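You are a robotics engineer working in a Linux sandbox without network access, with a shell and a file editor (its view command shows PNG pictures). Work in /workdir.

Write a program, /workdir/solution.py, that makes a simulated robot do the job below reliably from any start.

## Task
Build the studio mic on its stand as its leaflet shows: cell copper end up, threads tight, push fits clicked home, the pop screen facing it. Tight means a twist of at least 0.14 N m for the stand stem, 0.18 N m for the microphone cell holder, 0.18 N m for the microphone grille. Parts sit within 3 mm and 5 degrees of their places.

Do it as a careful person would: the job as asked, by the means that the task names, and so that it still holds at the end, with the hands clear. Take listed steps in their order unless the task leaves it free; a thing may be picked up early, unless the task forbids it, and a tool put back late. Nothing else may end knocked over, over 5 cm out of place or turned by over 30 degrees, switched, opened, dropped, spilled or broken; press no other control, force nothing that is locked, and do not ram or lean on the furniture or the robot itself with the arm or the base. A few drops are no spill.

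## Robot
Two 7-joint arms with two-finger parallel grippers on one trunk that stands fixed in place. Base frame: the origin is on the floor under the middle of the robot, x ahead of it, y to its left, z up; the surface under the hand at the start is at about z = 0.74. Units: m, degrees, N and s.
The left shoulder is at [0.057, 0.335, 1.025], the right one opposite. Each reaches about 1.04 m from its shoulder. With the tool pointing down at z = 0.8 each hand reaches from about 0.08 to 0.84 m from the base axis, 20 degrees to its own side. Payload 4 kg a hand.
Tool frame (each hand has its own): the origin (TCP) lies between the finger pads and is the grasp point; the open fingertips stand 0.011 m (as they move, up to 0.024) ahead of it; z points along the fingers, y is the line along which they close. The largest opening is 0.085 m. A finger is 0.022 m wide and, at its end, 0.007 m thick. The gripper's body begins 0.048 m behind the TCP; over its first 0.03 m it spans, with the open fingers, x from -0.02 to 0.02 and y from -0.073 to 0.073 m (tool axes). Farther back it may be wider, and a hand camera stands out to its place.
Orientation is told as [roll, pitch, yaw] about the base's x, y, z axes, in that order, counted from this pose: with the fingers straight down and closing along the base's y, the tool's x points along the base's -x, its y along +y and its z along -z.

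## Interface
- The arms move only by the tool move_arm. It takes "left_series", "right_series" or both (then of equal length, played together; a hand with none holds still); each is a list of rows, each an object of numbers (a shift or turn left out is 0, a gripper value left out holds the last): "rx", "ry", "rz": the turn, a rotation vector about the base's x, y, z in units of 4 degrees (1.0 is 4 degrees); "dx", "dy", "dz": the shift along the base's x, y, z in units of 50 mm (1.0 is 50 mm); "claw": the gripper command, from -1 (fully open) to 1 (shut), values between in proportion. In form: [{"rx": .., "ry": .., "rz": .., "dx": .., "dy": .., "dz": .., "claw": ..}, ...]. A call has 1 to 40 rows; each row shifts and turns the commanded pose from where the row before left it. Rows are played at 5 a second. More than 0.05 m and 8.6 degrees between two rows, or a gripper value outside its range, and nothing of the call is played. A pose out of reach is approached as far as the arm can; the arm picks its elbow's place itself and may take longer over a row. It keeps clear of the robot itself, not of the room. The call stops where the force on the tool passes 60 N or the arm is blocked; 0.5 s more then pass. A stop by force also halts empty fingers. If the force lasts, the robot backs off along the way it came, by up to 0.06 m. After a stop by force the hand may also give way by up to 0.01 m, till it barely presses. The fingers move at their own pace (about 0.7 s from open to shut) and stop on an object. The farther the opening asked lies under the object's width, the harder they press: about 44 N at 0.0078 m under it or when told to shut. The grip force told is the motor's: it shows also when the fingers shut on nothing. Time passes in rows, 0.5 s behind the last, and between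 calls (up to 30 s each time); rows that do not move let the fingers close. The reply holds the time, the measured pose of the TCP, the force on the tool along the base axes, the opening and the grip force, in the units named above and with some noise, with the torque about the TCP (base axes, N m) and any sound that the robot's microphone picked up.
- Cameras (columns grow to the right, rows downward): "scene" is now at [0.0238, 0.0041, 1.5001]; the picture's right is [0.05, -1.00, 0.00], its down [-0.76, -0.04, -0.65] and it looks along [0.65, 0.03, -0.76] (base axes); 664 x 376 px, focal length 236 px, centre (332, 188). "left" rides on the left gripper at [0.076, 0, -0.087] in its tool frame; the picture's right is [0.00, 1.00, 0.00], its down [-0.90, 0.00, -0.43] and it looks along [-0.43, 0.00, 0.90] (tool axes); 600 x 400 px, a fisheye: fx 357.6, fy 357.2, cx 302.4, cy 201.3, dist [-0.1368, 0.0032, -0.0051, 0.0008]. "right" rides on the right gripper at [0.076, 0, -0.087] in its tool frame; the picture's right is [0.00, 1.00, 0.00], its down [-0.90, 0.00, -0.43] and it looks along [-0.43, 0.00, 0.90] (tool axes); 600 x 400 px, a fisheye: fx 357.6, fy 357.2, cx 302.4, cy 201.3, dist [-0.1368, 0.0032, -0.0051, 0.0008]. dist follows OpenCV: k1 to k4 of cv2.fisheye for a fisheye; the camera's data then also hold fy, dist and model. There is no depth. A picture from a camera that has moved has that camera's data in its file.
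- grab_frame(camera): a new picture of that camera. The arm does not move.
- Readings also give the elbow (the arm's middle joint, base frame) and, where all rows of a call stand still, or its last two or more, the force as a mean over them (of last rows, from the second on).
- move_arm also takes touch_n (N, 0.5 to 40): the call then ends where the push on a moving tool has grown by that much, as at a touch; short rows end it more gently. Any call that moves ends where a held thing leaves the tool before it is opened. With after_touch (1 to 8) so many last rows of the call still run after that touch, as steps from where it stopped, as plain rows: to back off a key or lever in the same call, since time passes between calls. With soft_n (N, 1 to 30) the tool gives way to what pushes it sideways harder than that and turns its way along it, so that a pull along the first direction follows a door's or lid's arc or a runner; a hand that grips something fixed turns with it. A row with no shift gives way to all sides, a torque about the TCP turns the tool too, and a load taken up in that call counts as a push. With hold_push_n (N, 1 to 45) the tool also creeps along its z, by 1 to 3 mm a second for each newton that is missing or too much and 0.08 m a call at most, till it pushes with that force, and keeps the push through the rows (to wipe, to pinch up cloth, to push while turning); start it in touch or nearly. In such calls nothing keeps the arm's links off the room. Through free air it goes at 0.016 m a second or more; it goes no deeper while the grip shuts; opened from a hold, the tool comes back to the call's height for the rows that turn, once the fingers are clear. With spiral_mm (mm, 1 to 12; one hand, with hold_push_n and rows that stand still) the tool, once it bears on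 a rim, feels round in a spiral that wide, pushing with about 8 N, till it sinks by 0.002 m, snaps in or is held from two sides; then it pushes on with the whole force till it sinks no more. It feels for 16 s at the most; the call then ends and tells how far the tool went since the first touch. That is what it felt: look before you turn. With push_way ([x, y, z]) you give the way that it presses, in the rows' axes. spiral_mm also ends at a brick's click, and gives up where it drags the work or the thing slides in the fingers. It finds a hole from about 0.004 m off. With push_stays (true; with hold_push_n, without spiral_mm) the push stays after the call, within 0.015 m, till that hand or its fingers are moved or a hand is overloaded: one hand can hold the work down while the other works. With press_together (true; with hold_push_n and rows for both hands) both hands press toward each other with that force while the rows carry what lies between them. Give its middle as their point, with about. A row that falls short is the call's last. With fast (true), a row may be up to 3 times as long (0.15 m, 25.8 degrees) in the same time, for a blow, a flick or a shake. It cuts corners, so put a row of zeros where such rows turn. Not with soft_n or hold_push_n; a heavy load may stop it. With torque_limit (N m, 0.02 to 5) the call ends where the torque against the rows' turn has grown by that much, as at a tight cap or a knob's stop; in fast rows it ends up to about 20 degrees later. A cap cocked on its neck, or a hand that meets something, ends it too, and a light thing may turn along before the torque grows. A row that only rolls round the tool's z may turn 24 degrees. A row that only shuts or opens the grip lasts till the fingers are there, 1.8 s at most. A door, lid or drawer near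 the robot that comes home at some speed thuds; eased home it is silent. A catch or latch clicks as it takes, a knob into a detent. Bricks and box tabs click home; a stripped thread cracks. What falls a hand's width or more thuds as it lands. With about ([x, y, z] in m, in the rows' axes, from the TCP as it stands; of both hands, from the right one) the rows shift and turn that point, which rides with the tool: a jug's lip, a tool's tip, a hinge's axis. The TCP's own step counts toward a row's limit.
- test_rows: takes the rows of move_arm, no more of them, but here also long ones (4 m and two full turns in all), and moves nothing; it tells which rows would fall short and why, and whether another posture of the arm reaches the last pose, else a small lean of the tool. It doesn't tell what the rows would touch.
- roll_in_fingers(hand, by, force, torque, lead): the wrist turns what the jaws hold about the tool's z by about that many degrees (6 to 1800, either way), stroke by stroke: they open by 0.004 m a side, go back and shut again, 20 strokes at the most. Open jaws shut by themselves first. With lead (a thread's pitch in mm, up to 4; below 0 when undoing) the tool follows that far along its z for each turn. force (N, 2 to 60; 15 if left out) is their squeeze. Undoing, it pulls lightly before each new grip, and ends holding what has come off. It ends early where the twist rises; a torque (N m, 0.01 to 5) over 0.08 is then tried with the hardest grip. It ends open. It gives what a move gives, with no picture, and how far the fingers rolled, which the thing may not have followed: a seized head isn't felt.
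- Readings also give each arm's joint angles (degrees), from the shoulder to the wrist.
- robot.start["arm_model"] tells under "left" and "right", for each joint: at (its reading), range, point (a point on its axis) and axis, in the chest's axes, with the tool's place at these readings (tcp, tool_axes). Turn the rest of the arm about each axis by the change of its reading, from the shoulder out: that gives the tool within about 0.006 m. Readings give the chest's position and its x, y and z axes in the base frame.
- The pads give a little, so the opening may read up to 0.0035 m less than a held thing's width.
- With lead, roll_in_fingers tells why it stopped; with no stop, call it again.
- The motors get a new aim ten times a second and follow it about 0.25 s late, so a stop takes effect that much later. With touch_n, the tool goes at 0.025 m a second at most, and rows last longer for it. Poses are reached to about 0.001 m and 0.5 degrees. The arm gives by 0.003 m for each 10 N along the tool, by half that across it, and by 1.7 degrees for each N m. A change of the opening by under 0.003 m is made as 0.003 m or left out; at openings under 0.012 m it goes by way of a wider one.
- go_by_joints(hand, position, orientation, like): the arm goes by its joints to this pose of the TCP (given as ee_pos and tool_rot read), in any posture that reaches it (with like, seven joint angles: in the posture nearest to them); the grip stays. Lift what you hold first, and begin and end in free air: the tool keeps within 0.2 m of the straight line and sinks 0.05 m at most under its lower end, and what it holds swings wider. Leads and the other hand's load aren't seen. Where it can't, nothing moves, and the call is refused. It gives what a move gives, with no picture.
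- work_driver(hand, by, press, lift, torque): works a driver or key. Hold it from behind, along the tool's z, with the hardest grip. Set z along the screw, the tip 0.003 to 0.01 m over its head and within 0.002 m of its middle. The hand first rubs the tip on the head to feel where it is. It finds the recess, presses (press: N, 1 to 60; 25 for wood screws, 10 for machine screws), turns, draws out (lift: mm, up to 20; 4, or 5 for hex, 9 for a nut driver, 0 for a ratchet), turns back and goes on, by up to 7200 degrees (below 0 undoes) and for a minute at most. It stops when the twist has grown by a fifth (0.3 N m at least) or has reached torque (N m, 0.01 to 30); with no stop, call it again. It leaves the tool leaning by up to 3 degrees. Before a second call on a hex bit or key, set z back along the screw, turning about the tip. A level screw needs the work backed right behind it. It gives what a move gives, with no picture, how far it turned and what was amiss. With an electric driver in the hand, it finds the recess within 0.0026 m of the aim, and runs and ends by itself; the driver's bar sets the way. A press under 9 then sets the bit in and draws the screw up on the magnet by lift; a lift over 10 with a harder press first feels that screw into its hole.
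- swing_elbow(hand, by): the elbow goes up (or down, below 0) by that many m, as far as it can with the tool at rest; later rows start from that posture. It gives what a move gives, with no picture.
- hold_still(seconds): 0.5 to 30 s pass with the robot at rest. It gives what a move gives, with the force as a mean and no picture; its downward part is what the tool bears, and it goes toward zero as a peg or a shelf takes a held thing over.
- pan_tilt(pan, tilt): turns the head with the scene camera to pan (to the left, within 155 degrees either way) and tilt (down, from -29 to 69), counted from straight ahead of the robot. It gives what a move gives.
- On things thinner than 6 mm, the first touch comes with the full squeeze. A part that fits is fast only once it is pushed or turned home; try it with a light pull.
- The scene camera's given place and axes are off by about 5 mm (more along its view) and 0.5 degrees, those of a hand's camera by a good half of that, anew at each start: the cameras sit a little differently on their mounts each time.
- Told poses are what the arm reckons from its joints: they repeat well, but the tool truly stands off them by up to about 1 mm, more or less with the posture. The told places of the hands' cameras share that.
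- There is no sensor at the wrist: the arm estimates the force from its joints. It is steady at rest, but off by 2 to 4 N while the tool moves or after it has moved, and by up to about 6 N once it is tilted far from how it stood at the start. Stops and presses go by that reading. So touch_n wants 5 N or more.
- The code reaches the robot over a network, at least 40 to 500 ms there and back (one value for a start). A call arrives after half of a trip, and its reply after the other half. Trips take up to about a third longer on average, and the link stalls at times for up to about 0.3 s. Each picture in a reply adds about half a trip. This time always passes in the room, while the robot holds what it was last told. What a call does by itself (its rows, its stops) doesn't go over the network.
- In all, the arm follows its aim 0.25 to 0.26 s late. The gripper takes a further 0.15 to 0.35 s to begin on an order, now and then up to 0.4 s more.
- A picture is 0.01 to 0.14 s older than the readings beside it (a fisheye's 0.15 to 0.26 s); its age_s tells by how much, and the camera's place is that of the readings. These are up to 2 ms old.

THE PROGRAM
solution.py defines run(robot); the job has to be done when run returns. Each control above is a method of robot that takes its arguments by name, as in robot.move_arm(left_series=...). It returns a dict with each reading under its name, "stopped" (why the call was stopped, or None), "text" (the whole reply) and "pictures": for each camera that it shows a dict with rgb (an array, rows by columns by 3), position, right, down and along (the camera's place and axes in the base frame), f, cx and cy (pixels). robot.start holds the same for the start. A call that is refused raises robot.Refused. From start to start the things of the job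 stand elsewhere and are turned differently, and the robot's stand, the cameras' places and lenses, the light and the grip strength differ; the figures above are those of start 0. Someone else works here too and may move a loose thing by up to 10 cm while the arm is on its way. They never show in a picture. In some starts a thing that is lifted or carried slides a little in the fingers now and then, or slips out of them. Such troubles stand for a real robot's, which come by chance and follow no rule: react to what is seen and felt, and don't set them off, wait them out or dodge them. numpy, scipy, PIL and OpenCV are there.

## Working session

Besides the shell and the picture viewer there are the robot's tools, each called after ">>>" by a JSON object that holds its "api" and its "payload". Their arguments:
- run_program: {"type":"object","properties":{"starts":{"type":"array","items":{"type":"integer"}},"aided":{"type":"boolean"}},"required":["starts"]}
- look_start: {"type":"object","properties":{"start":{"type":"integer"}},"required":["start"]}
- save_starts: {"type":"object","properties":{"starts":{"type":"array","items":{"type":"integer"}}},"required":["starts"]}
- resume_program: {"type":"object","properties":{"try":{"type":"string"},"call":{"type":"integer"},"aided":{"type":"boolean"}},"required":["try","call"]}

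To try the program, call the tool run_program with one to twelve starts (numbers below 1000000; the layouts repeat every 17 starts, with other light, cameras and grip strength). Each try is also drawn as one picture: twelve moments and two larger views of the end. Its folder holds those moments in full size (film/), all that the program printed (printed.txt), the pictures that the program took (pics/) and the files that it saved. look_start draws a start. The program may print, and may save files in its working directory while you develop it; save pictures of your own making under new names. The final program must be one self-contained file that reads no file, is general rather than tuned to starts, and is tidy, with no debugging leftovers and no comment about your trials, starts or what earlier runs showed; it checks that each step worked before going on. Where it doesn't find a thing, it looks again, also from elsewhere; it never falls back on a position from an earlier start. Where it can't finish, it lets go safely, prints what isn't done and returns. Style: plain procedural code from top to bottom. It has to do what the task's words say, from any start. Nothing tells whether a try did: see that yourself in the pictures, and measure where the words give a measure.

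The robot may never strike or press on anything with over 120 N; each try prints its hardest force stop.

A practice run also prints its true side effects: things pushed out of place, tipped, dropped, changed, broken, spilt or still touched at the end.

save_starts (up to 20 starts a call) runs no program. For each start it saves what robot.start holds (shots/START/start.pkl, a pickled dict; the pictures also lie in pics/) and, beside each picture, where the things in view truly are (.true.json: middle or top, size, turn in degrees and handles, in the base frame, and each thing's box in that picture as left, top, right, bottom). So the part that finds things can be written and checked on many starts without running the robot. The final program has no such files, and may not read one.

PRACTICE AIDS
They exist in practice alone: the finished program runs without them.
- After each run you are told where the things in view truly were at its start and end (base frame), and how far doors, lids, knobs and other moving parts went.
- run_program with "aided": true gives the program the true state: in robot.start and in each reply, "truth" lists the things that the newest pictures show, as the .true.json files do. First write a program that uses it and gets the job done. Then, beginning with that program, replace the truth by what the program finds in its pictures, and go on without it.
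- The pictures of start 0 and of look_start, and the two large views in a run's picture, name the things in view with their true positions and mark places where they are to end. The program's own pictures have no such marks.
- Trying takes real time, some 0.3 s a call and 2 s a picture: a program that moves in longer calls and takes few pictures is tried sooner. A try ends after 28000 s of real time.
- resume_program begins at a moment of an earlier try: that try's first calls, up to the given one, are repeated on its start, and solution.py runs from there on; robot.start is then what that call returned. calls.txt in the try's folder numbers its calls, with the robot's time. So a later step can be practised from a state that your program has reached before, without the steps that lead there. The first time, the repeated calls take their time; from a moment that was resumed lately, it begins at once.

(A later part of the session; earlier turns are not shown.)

```bash
cd /workdir && cat src/d_vision.py src/e_find.py
```

```text
# ---------------------------------------------------------------- cameras

def camera_frame(view):
    """Where the camera truly is, and its axes."""
    mount = MOUNT[view['camera']]
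    return view['position'] + view['axes'] @ mount[:3] * MM, view['axes'] @ turned(mount[3:])


def project(view, points):
    eye, axes = camera_frame(view)
    seen = (points - eye) @ axes
    angle = np.minimum(np.arctan2(length(seen[..., :2]), seen[..., 2]), 1.35)
    if view['distortion'] is None:
        radius = np.tan(angle)
    else:
        radius = angle * np.polyval([*view['distortion'][::-1], 1], angle ** 2)
    return unit(seen[..., :2]) * radius[..., None] * view['focal'] + view['centre']


def pixel_index(view, pixels):
    """Rows and columns; what lies outside of the picture falls on its rim, which is never open."""
    rows, columns = view['open'].shape
    whole = (pixels + 0.5).astype(int)
    return np.clip(whole[..., 1], 0, rows - 1), np.clip(whole[..., 0], 0, columns - 1)


def in_view(view, points):
    return view['open'][pixel_index(view, project(view, points))]


def grid(*ranges):
    return np.stack(np.meshgrid(*ranges, indexing='ij'), axis=-1)


def box_points(box, spacing):
    return grid(*[np.linspace(a, b, int(abs(b - a) / spacing) + 2) for a, b in box]).reshape(-1, 3)


def open_pixels(view, shape):
    """The part of a picture that neither the lens's rim nor the camera's own hand hides."""
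    mask = np.zeros(shape, np.uint8)
    mask[3:-3, 3:-3] = 1
    hand = view['camera']
    if hand in SIDE:
        mask[length(grid(*map(np.arange, shape)) - view['centre'][::-1]) > 0.93 * view['focal'][0]] = 0
        pose = pose_now(hand)
        for box in hand_boxes(opening_now(hand))[:9]:
            pixels = project(view, pose[:3] + box_points(box, 10 * MM) @ tool_axes(pose).T)
            hull = cv2.convexHull(pixels.astype(np.int32))
            cv2.fillConvexPoly(mask, hull, 0)
            cv2.polylines(mask, [hull], True, 0, 5)
    return mask > 0


def ramp(value, zero, one):
    return np.clip((value - zero) / (one - zero), 0, 1)


def cue_maps(rgb):
    """For each of CUES, how much every pixel shows of it: edges in eight directions, then colours."""
    tone = np.log(rgb)
    red, blue, light = tone[..., 0] - tone[..., 1], tone[..., 2] - tone[..., 1], tone[..., 1]
    right, down = (cv2.Sobel(tone, -1, dx, 1 - dx, scale=1 / 8) for dx in (1, 0))
    power = (right ** 2 + down ** 2).sum(2) + 1e-9
    cosine, sine = (right ** 2 - down ** 2).sum(2) / power, 2 * (right * down).sum(2) / power
    steep = np.sqrt(power)
    edge = ramp(steep, 0.015, 0.06) * ramp(steep / cv2.dilate(steep, np.ones((3, 3))), 0.6, 0.9)
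    maps = [cv2.dilate(edge * ramp(cosine * x + sine * y, 0.3, 0.85), np.ones((2, 2)))
            for x, y, _ in towards(np.arange(8) * 45).tolist()]
    grey = ramp(np.hypot(red + 0.04, 0.6 * (blue - 0.07)), 0.2, 0.1)
    plain = ramp(np.hypot(red + 0.02 * light, blue - 0.03 * light), 0.07, 0.03)
    maps += [grey * ramp(2 * blue - light, 0.45, 0.8),
             grey * (1 - 0.8 * plain * ramp(abs(light), 0.35, 0.15)) * ramp(light, -1.3, -0.7),
             plain * ramp(abs(light + 0.3), 0.8, 0.6)]
    for colour, hue in HUES.items():
        x, y = (np.array(hue) / np.dot(hue, hue)).tolist()
        maps.append(ramp(abs(red * x + blue * y - 1), 0.6, 0.25) * ramp(abs(red * y - blue * x), 0.3, 0.1))
        if colour == 'gold':
            maps[-1] = np.maximum(maps[-1], 0.6 * ramp(light, 0.3, 0.45))
    return (np.array(maps) * 255).astype(np.uint8)


def make_view(camera, picture):
    """A picture with its camera's data and its colours as multiples of the table's."""
    axes = Rotation.from_matrix(np.array([picture[key] for key in ('right', 'down', 'along')]).T)
    view = {'camera': camera, 'position': np.array(picture['position']), 'axes': axes.as_matrix(),
            'focal': np.array([picture['f'], picture.get('fy', picture['f'])]),
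            'centre': np.array([picture['cx'], picture['cy']]), 'distortion': picture.get('dist')}
    rgb = cv2.GaussianBlur(picture['rgb'].astype(np.float32), (0, 0), 0.7) + 8
    view['open'] = open_pixels(view, rgb.shape[:2])
    table = box_points([(0.25, 0.78), (-0.33, 0.43), (TABLE, TABLE)], 10 * MM)
    table = table[in_view(view, table)]
    sample = rgb[pixel_index(view, project(view, table))] if len(table) > 200 else rgb[view['open']]
    view['rgb'] = rgb / np.median(sample, axis=0)
    view['cues'] = cue_maps(view['rgb']) * view['open']
    return view


# ---------------------------------------------------------------- the shapes of things

def make_thing(name, foot, axis=UP):
    return {'rings': RINGS[name], 'foot': np.array(foot, float), 'axis': np.array(axis, float)}


def thing_axes(thing):
    axis = thing['axis']
    across = unit(np.cross([0, 1, 0] if abs(axis[2]) > 0.7 else UP, axis))
    return np.array([across, np.cross(axis, across), axis]).T


def ring_hits(thing, eye, points, slack=0.0):
    """Where the rays from the eye (0) through the points (1) meet each ring, shrunk by slack (mm)."""
    axes = thing_axes(thing) / MM
    start, ray = (eye - thing['foot']) @ axes, (points - eye) @ axes + 1e-9
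    speed = length(ray[:, :2]) ** 2
    nearest = -ray[:, :2] @ start[:2] / speed
    miss = start[:2] @ start[:2] - nearest ** 2 * speed
    low, high, radius, bore = np.array([ring[:4] for ring in thing['rings']]).T[..., None]
    outer, inner = (np.sqrt(np.maximum(r ** 2 - miss, 0) / speed) for r in (radius - slack, (bore + slack) * (bore > 0)))
    faces = (np.array([low + slack / 2, high - slack / 2]) - start[2]) / ray[:, 2]
    enter, leave = np.maximum(faces.min(0), nearest - outer), np.minimum(faces.max(0), nearest + outer)
    enter = np.where(abs(enter - nearest) < inner, nearest + inner, enter)
    return np.where((enter < leave) & (enter > 0), enter, np.inf)


def hidden_by(thing, eye, points, slack=0.4):
    return ring_hits(thing, eye, points, slack).min(0) < 1


def colours_behind(thing, eye, points):
    hits = ring_hits(thing, eye, points)
    return np.where(np.isfinite(hits.min(0)), np.array([ring[4] for ring in thing['rings']])[hits.argmin(0)], '')


def outline(thing, view):
    """Points on the edges that the thing shows, their pixels, the way across each edge, and its worth."""
    axes, eye = thing_axes(thing), camera_frame(view)[0]
    local_eye = (eye - thing['foot']) @ axes / MM
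    points, tangents = [], []
    for low, high, radius, bore, _ in thing['rings']:
        for height, r in ((low + BEVEL, radius - BEVEL), (high - BEVEL, radius - BEVEL), (low, abs(bore)), (high, bore)):
            if r > 0:
                around = towards(np.linspace(0, 360, int(min(2 * r + 6, 96)), endpoint=False))
                points.append(around * r + UP * height)
                tangents.append(around[:, [1, 0, 2]] * [-1, 1, 0])
        if length(local_eye[:2]) > radius:
            heights = np.arange(low + 1.5, high - 1, 2.5)[:, None]
            for sign in (1, -1):
                angle = bearing(local_eye) + sign * np.degrees(np.arccos(radius / length(local_eye[:2])))
                points.append(towards(angle) * radius + UP * heights)
                tangents.append(UP + 0 * heights)
    points, tangents = thing['foot'] + np.vstack(points) @ axes.T * MM, np.vstack(tangents) @ axes.T
    across = np.cross(tangents, unit(eye - points))
    one, other = (colours_behind(thing, eye, points + unit(across) * step * MM) for step in (0.7, -0.7))
    worth = length(across) * np.where(one != other, 1, 0.35 * (one != 'dark'))
    shown = ~hidden_by(thing, eye, points) & (worth > 0.1)
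    points, tangents = points[shown], tangents[shown]
    pixels = project(view, points)
    return points, pixels, unit(project(view, points + tangents * 1e-4) - pixels)[:, ::-1] * [1, -1], worth[shown]


def skin(thing, view):
    """Points on the faces that the thing shows, their colours, and the area that each stands for."""
    axes, eye = thing_axes(thing), camera_frame(view)[0]
    around = towards(np.arange(0, 360, 30))
    points, normals, colours = [], [], []
    for low, high, radius, bore, colour in thing['rings']:
        for share in (0.27, 0.73):
            points.append(around * radius + UP * (low + share * (high - low)))
            normals.append(around * 2 * radius * (high - low))
            for height, sign, inner in ((low, -1, abs(bore)), (high, 1, max(bore, 0))):
                r = inner + share * (radius - inner)
                points.append(around * r + UP * height)
                normals.append(0 * around + UP * sign * 2 * r * (radius - inner))
        colours += [colour] * 6 * len(around)
    points = thing['foot'] + np.vstack(points) @ axes.T * MM
    areas = (np.vstack(normals) @ axes.T * unit(eye - points)).sum(1)
    shown = (areas > 0) & ~hidden_by(thing, eye, points)
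    return points[shown], np.array(colours)[shown], areas[shown]


# ---------------------------------------------------------------- fitting shapes to edges

def nearest_edges(view, pixels, normals, reach):
    """How far along each normal the picture has an edge, and how clear it is (0 to 1)."""
    steps = np.arange(-reach - 1, reach + 1.01, 0.5)
    line = (pixels[:, None] + normals[:, None] * steps[:, None]).astype(np.float32)
    profile = cv2.remap(view['rgb'], line, None, cv2.INTER_CUBIC, borderMode=cv2.BORDER_REPLICATE)
    slope = length(profile[:, 2:] - profile[:, :-2])
    peaks = slope[:, 1:-1] * (slope[:, 1:-1] >= slope[:, 2:]) * (slope[:, 1:-1] > slope[:, :-2])
    peaks /= np.sqrt(length(profile[:, 2:-2]))
    best = (np.minimum(peaks, 0.08 + 0.3 * peaks) * np.exp(-(steps[2:-2] / reach) ** 2)).argmax(1)
    each = np.arange(len(best))
    before, at, after = (slope[each, best + k] for k in range(3))
    between = 0.25 * (before - after) / np.minimum(before - 2 * at + after, -1e-6)
    return steps[best + 2] + np.clip(between, -0.5, 0.5), np.clip(peaks[each, best] / 0.08 - 0.3, 0, 1)


def edge_equations(thing, view, reach, others):
    """Linear equations in the thing's and the camera's shift (mm) and turn (degrees)."""
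    points, pixels, normals, worth = outline(thing, view)
    eye, axes = camera_frame(view)
    shown = view['open'][pixel_index(view, pixels)]
    for other in others:
        shown &= ~hidden_by(other, eye, points, -0.7)
    if shown.sum() < 6:
        return np.zeros((0, 12)), np.zeros(0), np.zeros(0)
    points, pixels, normals = points[shown], pixels[shown], normals[shown]
    slopes = ((project(view, points[:, None] + np.eye(3) * 1e-5) - pixels[:, None]) * normals[:, None]).sum(2)
    shift, turn = slopes * 100, np.radians(slopes * 1e5)
    rows = np.c_[shift, np.cross(points - thing['foot'], turn), -shift @ axes, np.cross(eye - points, turn) @ axes]
    offsets, clearness = nearest_edges(view, pixels, normals, reach)
    return rows, offsets, clearness * worth[shown]


def fit(things, views, play, reaches=(5, 3, 2, 1.5), calibrate=False, others=()):
    """Moves the things till their outlines lie on the edges in the views.

    play tells how far they may be off: along x, y, z in mm and about them in degrees. With
    calibrate, the cameras' mounts are fitted as well. others may hide the things.
    """
    cameras = list(MOUNT)
    slack = np.r_[np.tile(play, len(things)), np.tile(np.repeat([3, 0.3], 3), len(cameras))]
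    moved = np.r_[np.zeros(6 * len(things)), *MOUNT.values()]
    free = slice(None if calibrate else 6 * len(things))
    for reach in reaches:
        blocks = []
        for (number, thing), view in itertools.product(enumerate(things), views):
            rows, offsets, clearness = edge_equations(thing, view, reach, others)
            block = np.zeros((len(rows), len(things) + len(cameras), 6))
            block[:, number], block[:, len(things) + cameras.index(view['camera'])] = rows[:, :6], rows[:, 6:]
            blocks.append((block.reshape(len(rows), len(moved))[:, free], offsets, clearness))
        rows, offsets, clearness = map(np.concatenate, zip(*blocks))
        step = np.zeros(len(moved))
        for scale in (1, 0.5, 0.3, 0.3):
            weighted = rows.T * clearness / (1 + ((offsets - rows @ step[free]) / (scale * reach)) ** 2)
            step[free] = np.linalg.solve(weighted @ rows + np.diag(slack[free] ** -2.0),
                                         weighted @ offsets - (moved / slack ** 2)[free])
        moved += step
        for thing, change in zip(things, step.reshape(-1, 6)):
            thing.update(foot=thing['foot'] + change[:3] * MM, axis=turned(change[3:]) @ thing['axis'])
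        MOUNT.update(zip(cameras, moved.reshape(-1, 6)[len(things):].copy()))


# ---------------------------------------------------------------- finding things

def point_on(thing, height):
    """The point of a thing's axis that is so many mm from its foot."""
    return thing['foot'] + thing['axis'] * height * MM


def middle(thing):
    return point_on(thing, (thing['rings'][0][0] + thing['rings'][-1][1]) / 2)


def extent(thing):
    """About how far the thing reaches out from its middle along the table."""
    half = (thing['rings'][-1][1] - thing['rings'][0][0]) / 2 * length(thing['axis'][:2])
    return np.hypot(half, max(ring[2] for ring in thing['rings'])) * MM


def likeness(thing, views, shifts=np.zeros((1, 3))):
    """How well (0 to 1) edges and colours agree with the thing, at each of these shifts."""
    found, seen = np.zeros((2, 2, len(shifts)))
    for view in views:
        edges, _, normals, worth = outline(thing, view)
        faces, colours, areas = skin(thing, view)
        for colour in set(colours):
            areas[colours == colour] /= np.sqrt(areas[colours == colour].sum())
        groups = ((edges, np.rint(bearing(normals) / 22.5).astype(int) % 8, worth),
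                  (faces, [CUES.index(colour) for colour in colours], areas))
        for group, (points, cues, weights) in enumerate(groups):
            pixels = project(view, points)
            slopes = (project(view, points + np.eye(3)[:, None] * MM) - pixels) / MM
            rows, columns = pixel_index(view, pixels + np.tensordot(shifts, slopes, 1))
            weights = weights / max(weights.sum(), 1e-9)
            found[group] += view['cues'][cues, rows, columns] @ weights / 255
            seen[group] += view['open'][rows, columns] @ weights
    return np.sqrt((found / np.maximum(seen, 0.7)).prod(0))


def best_views(views, point, count):
    """The nearest of the views that show a point and its surroundings."""
    around = point + towards(np.arange(0, 360, 60)) * 20 * MM
    showing = [view for view in views if in_view(view, around).mean() > 0.6]
    return sorted(showing, key=lambda view: length(view['position'] - point) / view['focal'][0])[:count]


def scan(thing, views, reach):
    """The thing at the place within reach (mm) where it agrees best, with that likeness."""
    shifts = box_points([(-reach, reach), (-reach, reach), (0, 0)], 2.1)[::2] * MM
    scores = likeness(thing, views, shifts)
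    return dict(thing, foot=thing['foot'] + shifts[scores.argmax()], likeness=scores.max())


def resting(name, site, slope, heading):
    """The thing at rest on the height of the site, its telltale ring over that site."""
    rise, run = np.sin(np.radians(slope)), np.cos(np.radians(slope))
    axis = towards(heading) * run + UP * rise
    lowest = min(height * rise - ring[2] * run for ring in RINGS[name] for height in ring[:2])
    telltale = np.mean([ring[:2] for ring in RINGS[name] if ring[4] == LOOKS[name][0]])
    return make_thing(name, site - (axis * FLAT * telltale + UP * lowest) * MM, axis)


def cue_share(views, points, cue):
    """How much of a cue the views that show these points see there."""
    indices = [pixel_index(view, project(view, points)) for view in views]
    found = sum(view['cues'][CUES.index(cue)][index] / 255 for view, index in zip(views, indices))
    return found / (sum(view['open'][index] for view, index in zip(views, indices)) + 0.1 * len(views))


def sites(name, views, near=None):
    """The places that show most of a thing's colour, with table round them and no other thing on them."""
    area = WORK_AREA if near is None else [(value - 0.15, value + 0.15) for value in near[:2]]
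    cells = grid(*[np.arange(a, b, 5 * MM) for a, b in area], [TABLE])[:, :, 0]
    colour = LOOKS[name][0]
    radius = max(ring[2] for ring in RINGS[name] if ring[4] == colour)
    strength = np.max([cv2.GaussianBlur(cue_share(views, cells + UP * height * MM, colour), (0, 0),
                                        1 if name == 'disc' else radius / 9) for height in (6, 18, 30, 42)], axis=0)
    strength *= ramp(cv2.GaussianBlur(cue_share(views, cells, 'table'), (0, 0), 6 + radius / 10), -0.05, 0.7)
    if name == 'disc':
        strength *= cue_share(views, cells + UP * 180 * MM, colour) * (ROOM['heights'][map_index(cells)] > 0)
    if name != 'base':
        strength[ROOM['bulky'][map_index(cells)]] = 0
        strength[length(cells - THINGS['base']['foot']) < 68 * MM] *= 0.15 if colour in ('dark', 'metal') else 3
    for other in THINGS.keys() - {name, 'base', 'disc', 'screen' if name == 'disc' else None}:
        strength[length((cells - middle(THINGS[other]))[..., :2]) < 0.8 * extent(THINGS[other])] = 0
    while strength.max() > 0.08:
        site = cells.reshape(-1, 3)[strength.argmax()]
        strength[length(cells - site) < (radius + 14) * MM] = 0
        on_base = name != 'base' and length(site - THINGS['base']['foot']) < 58 * MM
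        yield site + UP * MM * (142 if name == 'disc' else 18 * on_base)


def recognise(name, site, views):
    """The posture near a site in which the thing agrees best with the views."""
    views = best_views(views, site + UP * 20 * MM, 5)
    postures = []
    for slope in LOOKS[name][1]:
        headings = range(0, 360, 360 if abs(slope) == 90 else 12)
        rough = [scan(resting(name, site, slope, heading), views[:3], 14) for heading in headings]
        for thing in sorted(rough, key=lambda thing: -thing['likeness'])[:2]:
            if thing['likeness'] > 0.3:
                fit([thing], views, STANDING)
                sunk = name not in ('base', 'disc') and ROOM['bulky'][map_index(solid_points(thing, 4))].mean() > 0.15
                thing['likeness'] = 0 if sunk else likeness(thing, views)[0]
            postures.append(thing)
    return max(postures, key=lambda thing: thing['likeness'])


def find(name, views, near=None):
    """Looks for a thing in these views and notes its place; tells whether it is there."""
    best = {'likeness': 0}
    for site in itertools.islice(sites(name, views, near), 8):
        best = max(best, recognise(name, site, views), key=lambda thing: thing['likeness'])
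        if best['likeness'] > 0.72:
            break
    if best['likeness'] > SURE:
        THINGS[name] = best
    return best['likeness'] > SURE


def find_pin(views):
    """The base's pin for the pop screen, which is somewhere on a circle round the stud."""
    centre = point_on(THINGS['base'], PARTS['screen']['seat'])
    views = best_views(views, centre, 5)
    pins = [scan(make_thing('pin', centre + towards(angle) * PIN_CIRCLE), views, 2) for angle in range(0, 360, 4)]
    pin = max(pins, key=lambda thing: thing['likeness'])
    fit([pin], views, STANDING, (3, 2, 1.5))
    return pin


# ---------------------------------------------------------------- the map of what is in the way

def map_index(points):
    index = np.rint((points[..., :2] - MAP_CORNER) / MAP_CELL).astype(int)
    return np.clip(index[..., 0], 0, MAP_SHAPE[0] - 1), np.clip(index[..., 1], 0, MAP_SHAPE[1] - 1)


def map_cells():
    return grid(*[corner + np.arange(count) * MAP_CELL for corner, count in zip(MAP_CORNER, MAP_SHAPE)], [TABLE])[:, :, 0]


def round_brush(radius):
    return cv2.getStructuringElement(cv2.MORPH_ELLIPSE, (2 * round(radius / MAP_CELL) + 1,) * 2)


def map_room(views):
    """Maps how high things may stand: all space is taken but that through which a camera sees bare table."""
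    bare = []
    for view in views:
        table = cv2.medianBlur(view['cues'][CUES.index('table')], 5) // 128
        _, patches, sizes, _ = cv2.connectedComponentsWithStats(table)
        bare.append((table > 0) & (sizes[patches, cv2.CC_STAT_AREA] > 1500))
    cells = map_cells()[::2, ::2]
    heights, taken = np.zeros(cells.shape[:2], np.float32), np.ones(cells.shape[:2], bool)
    for height in np.arange(0, 0.3, 0.01):
        indices = [pixel_index(view, project(view, cells[taken] + UP * height)) for view in views]
        showing = sum(view['open'][index] for view, index in zip(views, indices))
        taken[taken] = sum(mask[index] for mask, index in zip(bare, indices)) < 1 + (showing > 3) * (height == 0)
        heights[taken] = height + 0.01
    heights[taken] = 1
    # The leaflets lean back, which cannot be seen against the table.
    rows = np.arange(len(cells))[:, None]
    last_bare = np.maximum.accumulate(np.where(heights == 0, rows, -1))
    paper = (cv2.blur(cue_share(views, cells, 'metal'), (15, 15)) > 0.15) & (last_bare >= 0)
    paper &= cv2.morphologyEx(heights, cv2.MORPH_OPEN, np.ones((12, 24))) > 0
    heights[paper] = np.minimum((rows - last_bare) * 2 * MAP_CELL * 2.6, 0.28)[paper]
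    heights = cv2.dilate(heights.repeat(2, 0).repeat(2, 1), np.ones((2, 2)), anchor=(0, 0))
    ROOM.update(heights=heights, bulky=cv2.dilate(cv2.erode(heights, round_brush(0.033)), round_brush(0.036)) > 0)


def unmap(thing):
    """Takes a part off the room's map, since it will not stay where it is."""
    around = length((map_cells() - middle(thing))[..., :2]) < extent(thing) + 10 * MM
    ROOM['heights'][around & ((thing is THINGS['base']) | ~ROOM['bulky'])] = 0
    ROOM['bulky'][around & (thing is THINGS['base'])] = False


def solid_points(thing, spacing):
    blocks = []
    for low, high, radius, _, _ in thing['rings']:
        block = box_points([(-radius, radius), (-radius, radius), (low, high)], spacing)
        block[:, :2] *= radius / np.maximum(length(block[:, :2]), radius)[:, None]
        blocks.append(block)
    return thing['foot'] + np.vstack(blocks) @ thing_axes(thing).T * MM


def height_maps(without=()):
    """For each of MARGINS, the heights that a hand has to stay above."""
    heights = ROOM['heights'].copy()
    for name in THINGS.keys() - set(without):
        points = solid_points(THINGS[name], 2)
        np.maximum.at(heights, map_index(points), points[:, 2] - TABLE)
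    grown = [cv2.dilate(heights, round_brush(margin)) for margin in MARGINS]
    return [TABLE + heights + margin * (heights > 0.02) for heights, margin in zip(grown, MARGINS)]
```

```bash
cd /workdir && cat src/f_plan.py; cat dev/data.py dev/t4.py dev/s2.py dev/log.py
```

```text
# ---------------------------------------------------------------- planning

def other_hand(hand):
    return 'left' if hand == 'right' else 'right'


def hand_points(opening, held=None):
    """Points that fill the hand and what it holds, in the tool frame."""
    spacings = [7] * 4 + [12] * 5 + [20, 14, 20, 28]
    blocks = [box_points(box, spacing * MM) for box, spacing in zip(hand_boxes(opening), spacings)]
    return np.vstack(blocks + ([solid_points(held, 7)] if held else []))


def strain(hand, poses):
    """How near the arm is to its limits at these poses: 0 is at ease, and 1 is out of reach."""
    wrist, elbow, (twist, bend, roll) = arm_posture(hand, poses)
    span, parked = length(wrist - SHOULDER[hand]), PARK[other_hand(hand)][:2]
    outside = np.array([0, SIDE[hand], 0])
    walled = [ROOM['heights'][map_index(joint + outside * room)] > 0.5 for joint, room in ((elbow, 0.09), (wrist, 0.075))]
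    return np.max([ramp(span, 0.68, 0.729), ramp(span, 0.36, 0.29), ramp(bend, 45, 22), ramp(bend, 105, 114),
                   ramp(abs(twist), 110, 160), ramp(abs(roll), 110, 165), ramp(wrist[:, 0], 0.27, 0.19),
                   ramp(length(wrist[:, :2] - parked), 0.3, 0.22), ramp(length(poses[:, :2] - parked), 0.26, 0.2),
                   *walled], axis=0)


def along(way):
    """Closely spaced poses on the straight lines between these."""
    return np.vstack([np.linspace(a, b, 2 + int(length(b[:3] - a[:3]) / 0.012 + length(b[3:] - a[3:]) / 6))
                      for a, b in zip(way, way[1:])])


def is_clear(poses, body, heights):
    points = poses[:, None, :3] + body @ tool_axes(poses).transpose(0, 2, 1)
    return (points[..., 2] >= heights[map_index(points)]).all()


def detours(start, goal):
    """Ways from one pose to another, shortest first."""
    chance = np.random.default_rng(0)
    ways = [np.array([start, goal])]
    for _ in range(300):
        way = np.array([start, start, goal, goal])
        way[1:3, :2] += chance.choice([0, 0, 0.3], (2, 1)) * [[1], [-1]] * (goal - start)[:2]
        way[1:3, :2] += chance.choice([0, 1], (2, 1)) * chance.normal([-0.03, 0], 0.08, (2, 2))
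        way[1:3, 2] = np.maximum(way[1:3, 2], chance.uniform(0.85, 1.06))
        way[1:3, 3:5] *= chance.choice([0, 1], (2, 1))
        way[1:3, 5] = start[5] + np.sort(chance.choice([0, 1], 2)) * (goal - start)[5]
        ways.append(way)
    return sorted(ways, key=lambda way: length(np.diff(way, axis=0) * [1, 1, 1, 1e-3, 1e-3, 3e-4]).sum() + 0.01 * len(way))


def find_way(hand, start, goal, body):
    ways = detours(start, goal)
    for heights in height_maps():
        if is_clear(np.array([start, goal]), body, heights - MM):
            for way in ways:
                poses = along(way)[2:-1]
                if not len(poses) or strain(hand, poses).max() < 1 and is_clear(poses, body, heights - MM):
                    return way[1:]
    raise RuntimeError(f'the {hand} hand has no free way')


def travel(hand, goal):
    """Takes a hand to a pose round whatever is in the way, once the other hand is parked."""
    other = other_hand(hand)
    if goal is not PARK[hand] and length((pose_now(other) - PARK[other])[:3]) > 0.02:
        travel(other, PARK[other])
    body = hand_points(opening_now(hand), HELD['thing'] if HELD.get('hand') == hand else None)
    for pose in find_way(hand, pose_now(hand), goal, body):
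        if length((pose - pose_now(hand)) * [1, 1, 1, MM, MM, MM]) > 1.5 * MM:
            move(hand, pose)


def easiest(options, without, held=None, suits=None):
    """The best of these options for bringing a hand down to a pose, with the pose to start from; or None.

    Each option has a hand, a pose, an opening and a cost, to which strain and lack of room add.
    """
    reachable = []
    for hand in SIDE:
        own = [option for option in options if option['hand'] == hand]
        poses = np.array([option['pose'] for option in own]).reshape(-1, 6)
        for option, effort in zip(own, strain(hand, poses) if own else ()):
            if effort < 1:
                reachable.append(dict(option, cost=option['cost'] + 2 * effort ** 2 + NOW['chance'].uniform(0, NOW['whim'])))
    maps, best, bodies = height_maps(without), None, {}
    for option in sorted(reachable, key=lambda option: option['cost']):
        hand, pose, opening = option['hand'], option['pose'], option['opening']
        if best and option['cost'] >= best['cost']:
            break
        if opening not in bodies:
            bodies[opening] = hand_points(opening, held)
        back = -tool_axes(pose)[:, 2]
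        for (tight, heights), way in itertools.product(enumerate(maps), (UP, back / back[2])):
            above = shifted(pose, way * option.get('rise', 0.08))
            cost, poses = option['cost'] + 0.7 * tight ** 2, along([pose, above])
            if ((not best or cost < best['cost']) and is_clear(poses[:1], bodies[opening], heights)
                    and strain(hand, poses).max() < 1 and is_clear(poses, bodies[opening], heights)
                    and (not suits or suits(option))):
                best = dict(option, cost=cost, above=above)
    return best


def grips(name, thing, slants):
    """Options for gripping a part across its axis; slant is the axis's angle from the tool's toward the camera."""
    options = []
    axis, floor = thing['axis'], solid_points(thing, 4)[:, 2].min()
    for slant, cost in slants.items():
        cosine, sine = towards(slant)[:2]
        corner = 8 * abs(cosine) + 11 * abs(sine)
        height = (19.5 if name == 'base' else PARTS[name]['hold']) + corner
        if abs(slant) >= 40:
            height = min(height, 0.65 * thing['rings'][-1][1])
        width = 2 * MM * max(ring[2] for ring in thing['rings'] if ring[1] > height - corner)
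        for roll in range(0, 360, 10):
            y = thing_axes(thing) @ towards(roll)
            axes = np.array([cosine * np.cross(axis, y) + sine * axis, y, sine * np.cross(axis, y) - cosine * axis]).T
            if axes[2, 2] > -0.49 or abs(y[2]) > 0.55:
                continue
            position = point_on(thing, height) - axes[:, 2] * (fingertip(width) - 8 * MM)
            for spare, hand in itertools.product((18 * MM, 8 * MM), SIDE):
                lowest = position[2] - abs(axes[2]) @ [11 * MM, (width + spare) / 2 + 8 * MM, fingertip(width)]
                lift = max(0, floor + 1.4 * MM - lowest)
                if lift < 9 * MM:
                    options.append(dict(hand=hand, pose=make_pose(hand, position + UP * lift, axes), width=width,
                                        opening=width + spare, cost=cost + 4 * abs(y[2]) + (spare < 10 * MM)))
    for option in options:
        hand, pose = option['hand'], option['pose']
        away = pose[:3] - SHOULDER[hand]
        option['cost'] += 3 * length(away) + abs(pose[5] - bearing(away)) / 300
    return options


def placed(thing, pose):
    """A thing that is given in the tool frame, in the base frame."""
    axes = tool_axes(pose)
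    return dict(thing, foot=pose[:3] + axes @ thing['foot'], axis=axes @ thing['axis'])


def in_tool(thing, pose):
    axes = tool_axes(pose)
    return dict(thing, foot=(thing['foot'] - pose[:3]) @ axes, axis=thing['axis'] @ axes)


def set_downs(hand, held, width, standing, near):
    """Options for setting a held part on a free spot that both hands reach, standing or lying."""
    slant = np.degrees(np.arctan2(held['axis'][0], -held['axis'][2]))
    lean = slant if standing else slant - 90 * np.sign(slant)
    free = (height_maps()[-1] <= TABLE + MM) & ~ROOM['kept']
    room = cv2.distanceTransform(free.astype(np.uint8), cv2.DIST_L2, 5) * MAP_CELL
    spots = box_points([(0.3, 0.62), (-0.22, 0.16), (TABLE, TABLE)], 0.025)
    spots = spots[(room[map_index(spots)] > 0.04) & np.all([length(spots - at) < 0.72 for at in SHOULDER.values()], 0)]
    body, options = hand_points(width, held), []
    for heading in range(0, 360, 15):
        pose = np.r_[0, 0, 0, towards(heading - 90)[:2] * lean, heading]
        axes = tool_axes(pose)
        offset = -middle(placed(held, pose)) * FLAT + UP * (0.1 * MM - (body @ axes[2]).min())
        for spot in spots:
            facing = bearing(spot + offset - SHOULDER[hand])
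            cost = 4 * length(spot - near) + 2.5 * ramp(room[map_index(spot)], 0.075, 0.04) + 2 * ramp(spot[1], 0.06, 0.16)
            options.append(dict(hand=hand, pose=np.r_[spot + offset, pose[3:5], facing + wrap(heading - facing)],
                                opening=width + 22 * MM, cost=cost + abs(wrap(heading - pose_now(hand)[5])) / 200))
    return options
import sys,pickle,glob,types,os,cv2,numpy as np
np.set_printoptions(precision=2,suppress=True,linewidth=200)
def load_src():
    m=types.ModuleType('s')
    for f in sorted(glob.glob('/workdir/src/*.py')): exec(compile(open(f).read(),f,'exec'),m.__dict__)
    return m
s=load_src()
SHORT={'preamplifier':'preamp'}
def records(d):
    f=open(d+'/all.pkl','rb')
    while True:
        try: yield pickle.load(f)
        except EOFError: return
def tthing(n,t):
    c=np.array(t['centre']); L=t['size'][2]
    if t['tilt']<45: return s.make_thing(n,np.r_[c[:2],t['foot_top_z'][0]])
    if t['tilt']>135: return s.make_thing(n,np.r_[c[:2],t['foot_top_z'][1]],-s.UP)
    a=s.towards(t['yaw']+(90 if n=='sleeve' else 0)); return s.make_thing(n,c-a*L/2,a)
def tthings(T):
    o={n:tthing(n,t) for n,t in T.items() if n in s.RINGS}
    if 'base' in o: o['pin']=s.make_thing('pin',o['base']['foot']+s.towards(T['base']['yaw']-90)*.046+[0,0,.018])
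    if 'screen' in o: o['disc']=s.make_thing('disc',o['screen']['foot']+[0,0,.168],s.towards(T['screen']['yaw']+90))
    return o
def addtruth(T,r):
    for x in r.get('truth') or []: n=x['name'].split()[-1]; T[SHORT.get(n,n)]=x
def frames(d,upto=10**9):
    """(number, camera, picture, readings, truth)"""
    now={}; T={}
    if os.path.exists(d+'/start.pkl'):
        r=pickle.load(open(d+'/start.pkl','rb')); now.update(r); addtruth(T,r)
        for c,p in r['pictures'].items():
            if c!='scene': yield 0,c,p,dict(now),dict(T)
    for n,name,kw,r,pics in records(d):
        if n>upto: return
        now.update(r); addtruth(T,r)
        for c,p in pics.items():
            p=dict(p,rgb=cv2.imread(d+'/c%04d.png'%n)[:,:,::-1].copy()); yield n,c,p,dict(now),dict(T)
def reset():
    s.THINGS.clear(); s.MOUNT.update({c:np.zeros(6) for c in('left','right','scene')})
def view(f):
    s.NOW.update(f[3]); v=s.make_view(f[1],f[2]); v['raw']=f[2]['rgb']; v['n']=f[0]; return v
def draw(v,things,mask=True):
    im=v['raw'][:,:,::-1].copy()
    if mask: im[~v['open']]=im[~v['open']]//2+np.array([60,0,0],np.uint8)
    for t in things:
        for p in s.outline(t,v)[1]:
            if 0<=p[0]<im.shape[1]-1 and 0<=p[1]<im.shape[0]-1: im[int(p[1]+.5),int(p[0]+.5)]=(0,255,0)
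    return im
def zoom(v,things,size=320,pad=.62):
    uv=np.vstack([s.outline(t,v)[1] for t in things]); c=(uv.min(0)+uv.max(0))/2; k=size/2/((uv.max(0)-uv.min(0)).max()*pad)
    im=cv2.warpAffine(v['raw'][:,:,::-1].copy(),np.array([[k,0,size/2-k*c[0]],[0,k,size/2-k*c[1]]]),(size,size),flags=cv2.INTER_CUBIC)
    for t in things:
        P,uv,_,_=s.outline(t,v); ok=v['open'][s.pixel_index(v,uv)]
        for o in things:
            if o is not t: ok&=~s.hidden_by(o,s.camera_frame(v)[0],P,-.7)
        for p in (uv[ok]-c)*k+size/2: cv2.circle(im,tuple(np.round(p).astype(int)),1,(0,255,0),-1)
    return im
def sheet(L,cols,name='v/a.png',sc=1):
    L=[cv2.resize(i,(int(L[0].shape[1]*sc),int(L[0].shape[0]*sc)),interpolation=cv2.INTER_AREA) for i in L]
    while len(L)%cols: L.append(L[0]*0)
    cv2.imwrite(name,np.vstack([np.hstack(L[i:i+cols]) for i in range(0,len(L),cols)]))
SURVEYS=sorted(glob.glob('/workdir/runs/03[34]_*'))
from data import *
import time,itertools
for d in (SURVEYS if len(sys.argv)<2 else SURVEYS[int(sys.argv[1])::2]):
    reset(); F=list(frames(d)); t=time.time(); V=[view(f) for f in F if f[1]!='scene']; T=tthings(F[-1][4]); o=[d[-2:]]
    for n in 'base damper ring preamp sleeve liner disc holder stem cell spacer capsule grille'.split():
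        ok=s.find(n,V)
        if not ok: o.append(n+' MISSING'); continue
        b=s.THINGS[n]
        if n in('base','liner','grille'): s.fit([t for k,t in s.THINGS.items() if k not in('disc','screen')],V,s.STANDING,(10,6,4,3,2,1.5),True)
        if n=='base': s.map_room(V)
        if n=='disc':
            s.fit([b],V,(5,5,3,.5,.5,10)); s.THINGS['screen']=s.make_thing('screen',b['foot']-[0,0,.168]); o.append('z%.4f a%.1f'%(b['foot'][2],90-abs(90-s.angle_between(b['axis'],T[n]['axis']))))
        else: s.unmap(b)
        e=s.length(s.middle(b)-s.middle(T[n]))*1e3
        o.append('%s %.0f'%(n[:3],b['likeness']*100)+(' ERR%.0f'%e if e>3 else '')+(' POST' if abs(b['axis'][2]-T[n]['axis'][2])>.1 else ''))
    p=s.find_pin(V); v=p['foot']-s.THINGS['base']['foot']; o.append('pin %.2f %.1f %.1f'%(p['likeness'],s.wrap(s.bearing(v)-s.bearing(T['pin']['foot']-T['base']['foot'])),s.length(v[:2])*1e3))
    pickle.dump((s.THINGS,s.MOUNT,s.ROOM,p),open('/tmp/w%s.pkl'%d[-2:],'wb'))
    print(*o,'%.0fs'%(time.time()-t),flush=True)

import pickle
def run(robot):
    NOW.update(robot.start, robot=robot)
    pickle.dump(robot.start,open('start.pkl','wb'))
    park=lambda h: move(h,upright_pose(h,[0.33,SIDE[h]*0.31,1.08],-SIDE[h]*40))
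    for h in ('right','left'):
        q=pose_now(h); p=np.array([0.40,SIDE[h]*0.29,1.09])
        move(h,np.r_[p,0,0,q[5]+bearing(p-SHOULDER[h])-bearing(q[:3]-SHOULDER[h])]); park(h)
    robot.grab_frame(camera='scene')
    for h in ('right','left'):
        s=SIDE[h]
        for x,y,lean,hd in ((.46,.06,0,-90),(.68,.14,10,-110),(.72,.28,22,-10),(.62,.14,0,70),(.47,.27,0,110)):
            move(h,np.array([x,s*y,1.03,0,-lean,s*hd])); call('hold_still',seconds=.5); robot.grab_frame(camera=h)
        park(h)

class Logged:
    def __init__(s,r):
        s._r=r; s.start=r.start; s.Refused=r.Refused; s._f=open('log.txt','w'); s._n=0; s._all=[]
    def __getattr__(s,name):
        def f(**kw):
            try: r=getattr(s._r,name)(**kw)
            except s._r.Refused as e:
                s._f.write('REFUSED %s %s\n'%(name,e)); s._f.flush(); raise
            s._n+=1
            hs=[h for h in('left','right') if h+'_series' in kw or kw.get('hand')==h]
            std=('time_s','left_','right_','chest','head','left joints','right joints')
            extra=' / '.join(l.split('; the commanded')[0] for l in r['text'].splitlines() if not l.startswith(std))
            o='%d %s %s %s'%(s._n,r.get('time_s',''),name,' '.join('%s=%s'%(k,len(v) if k.endswith('series') else np.round(v,3).tolist() if not isinstance(v,(str,bool)) else v) for k,v in kw.items()))
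            for h in hs:
                if h+'_ee_pos' in r: o+=' p%s r%s q%s ey%.2f F%s Mz%s w%s'%(r[h+'_ee_pos'],r[h+'_tool_rot'],np.round(r[h+'_joint angles']).astype(int).tolist(),r[h+'_elbow'][1],r[h+'_wrist_force'],r[h+'_moment'][2],r[h+'_gripper_width'])
            s._f.write(o.replace(', ',',').replace('_series','')+(' | '+extra if name!='grab_frame' else '')+'\n'); s._f.flush()
            import pickle
            with open('all.pkl','ab') as g: pickle.dump((s._n,name,kw,{k:v for k,v in r.items() if k!='pictures'},{c:{k:v for k,v in p.items() if k!='rgb'} for c,p in r['pictures'].items()}),g)
            for c,p in r['pictures'].items(): cv2.imwrite('c%04d.png'%s._n,p['rgb'][:,:,::-1],[cv2.IMWRITE_PNG_COMPRESSION,1])
            return r
        return f
_run=run
def run(robot): _run(Logged(robot))
```

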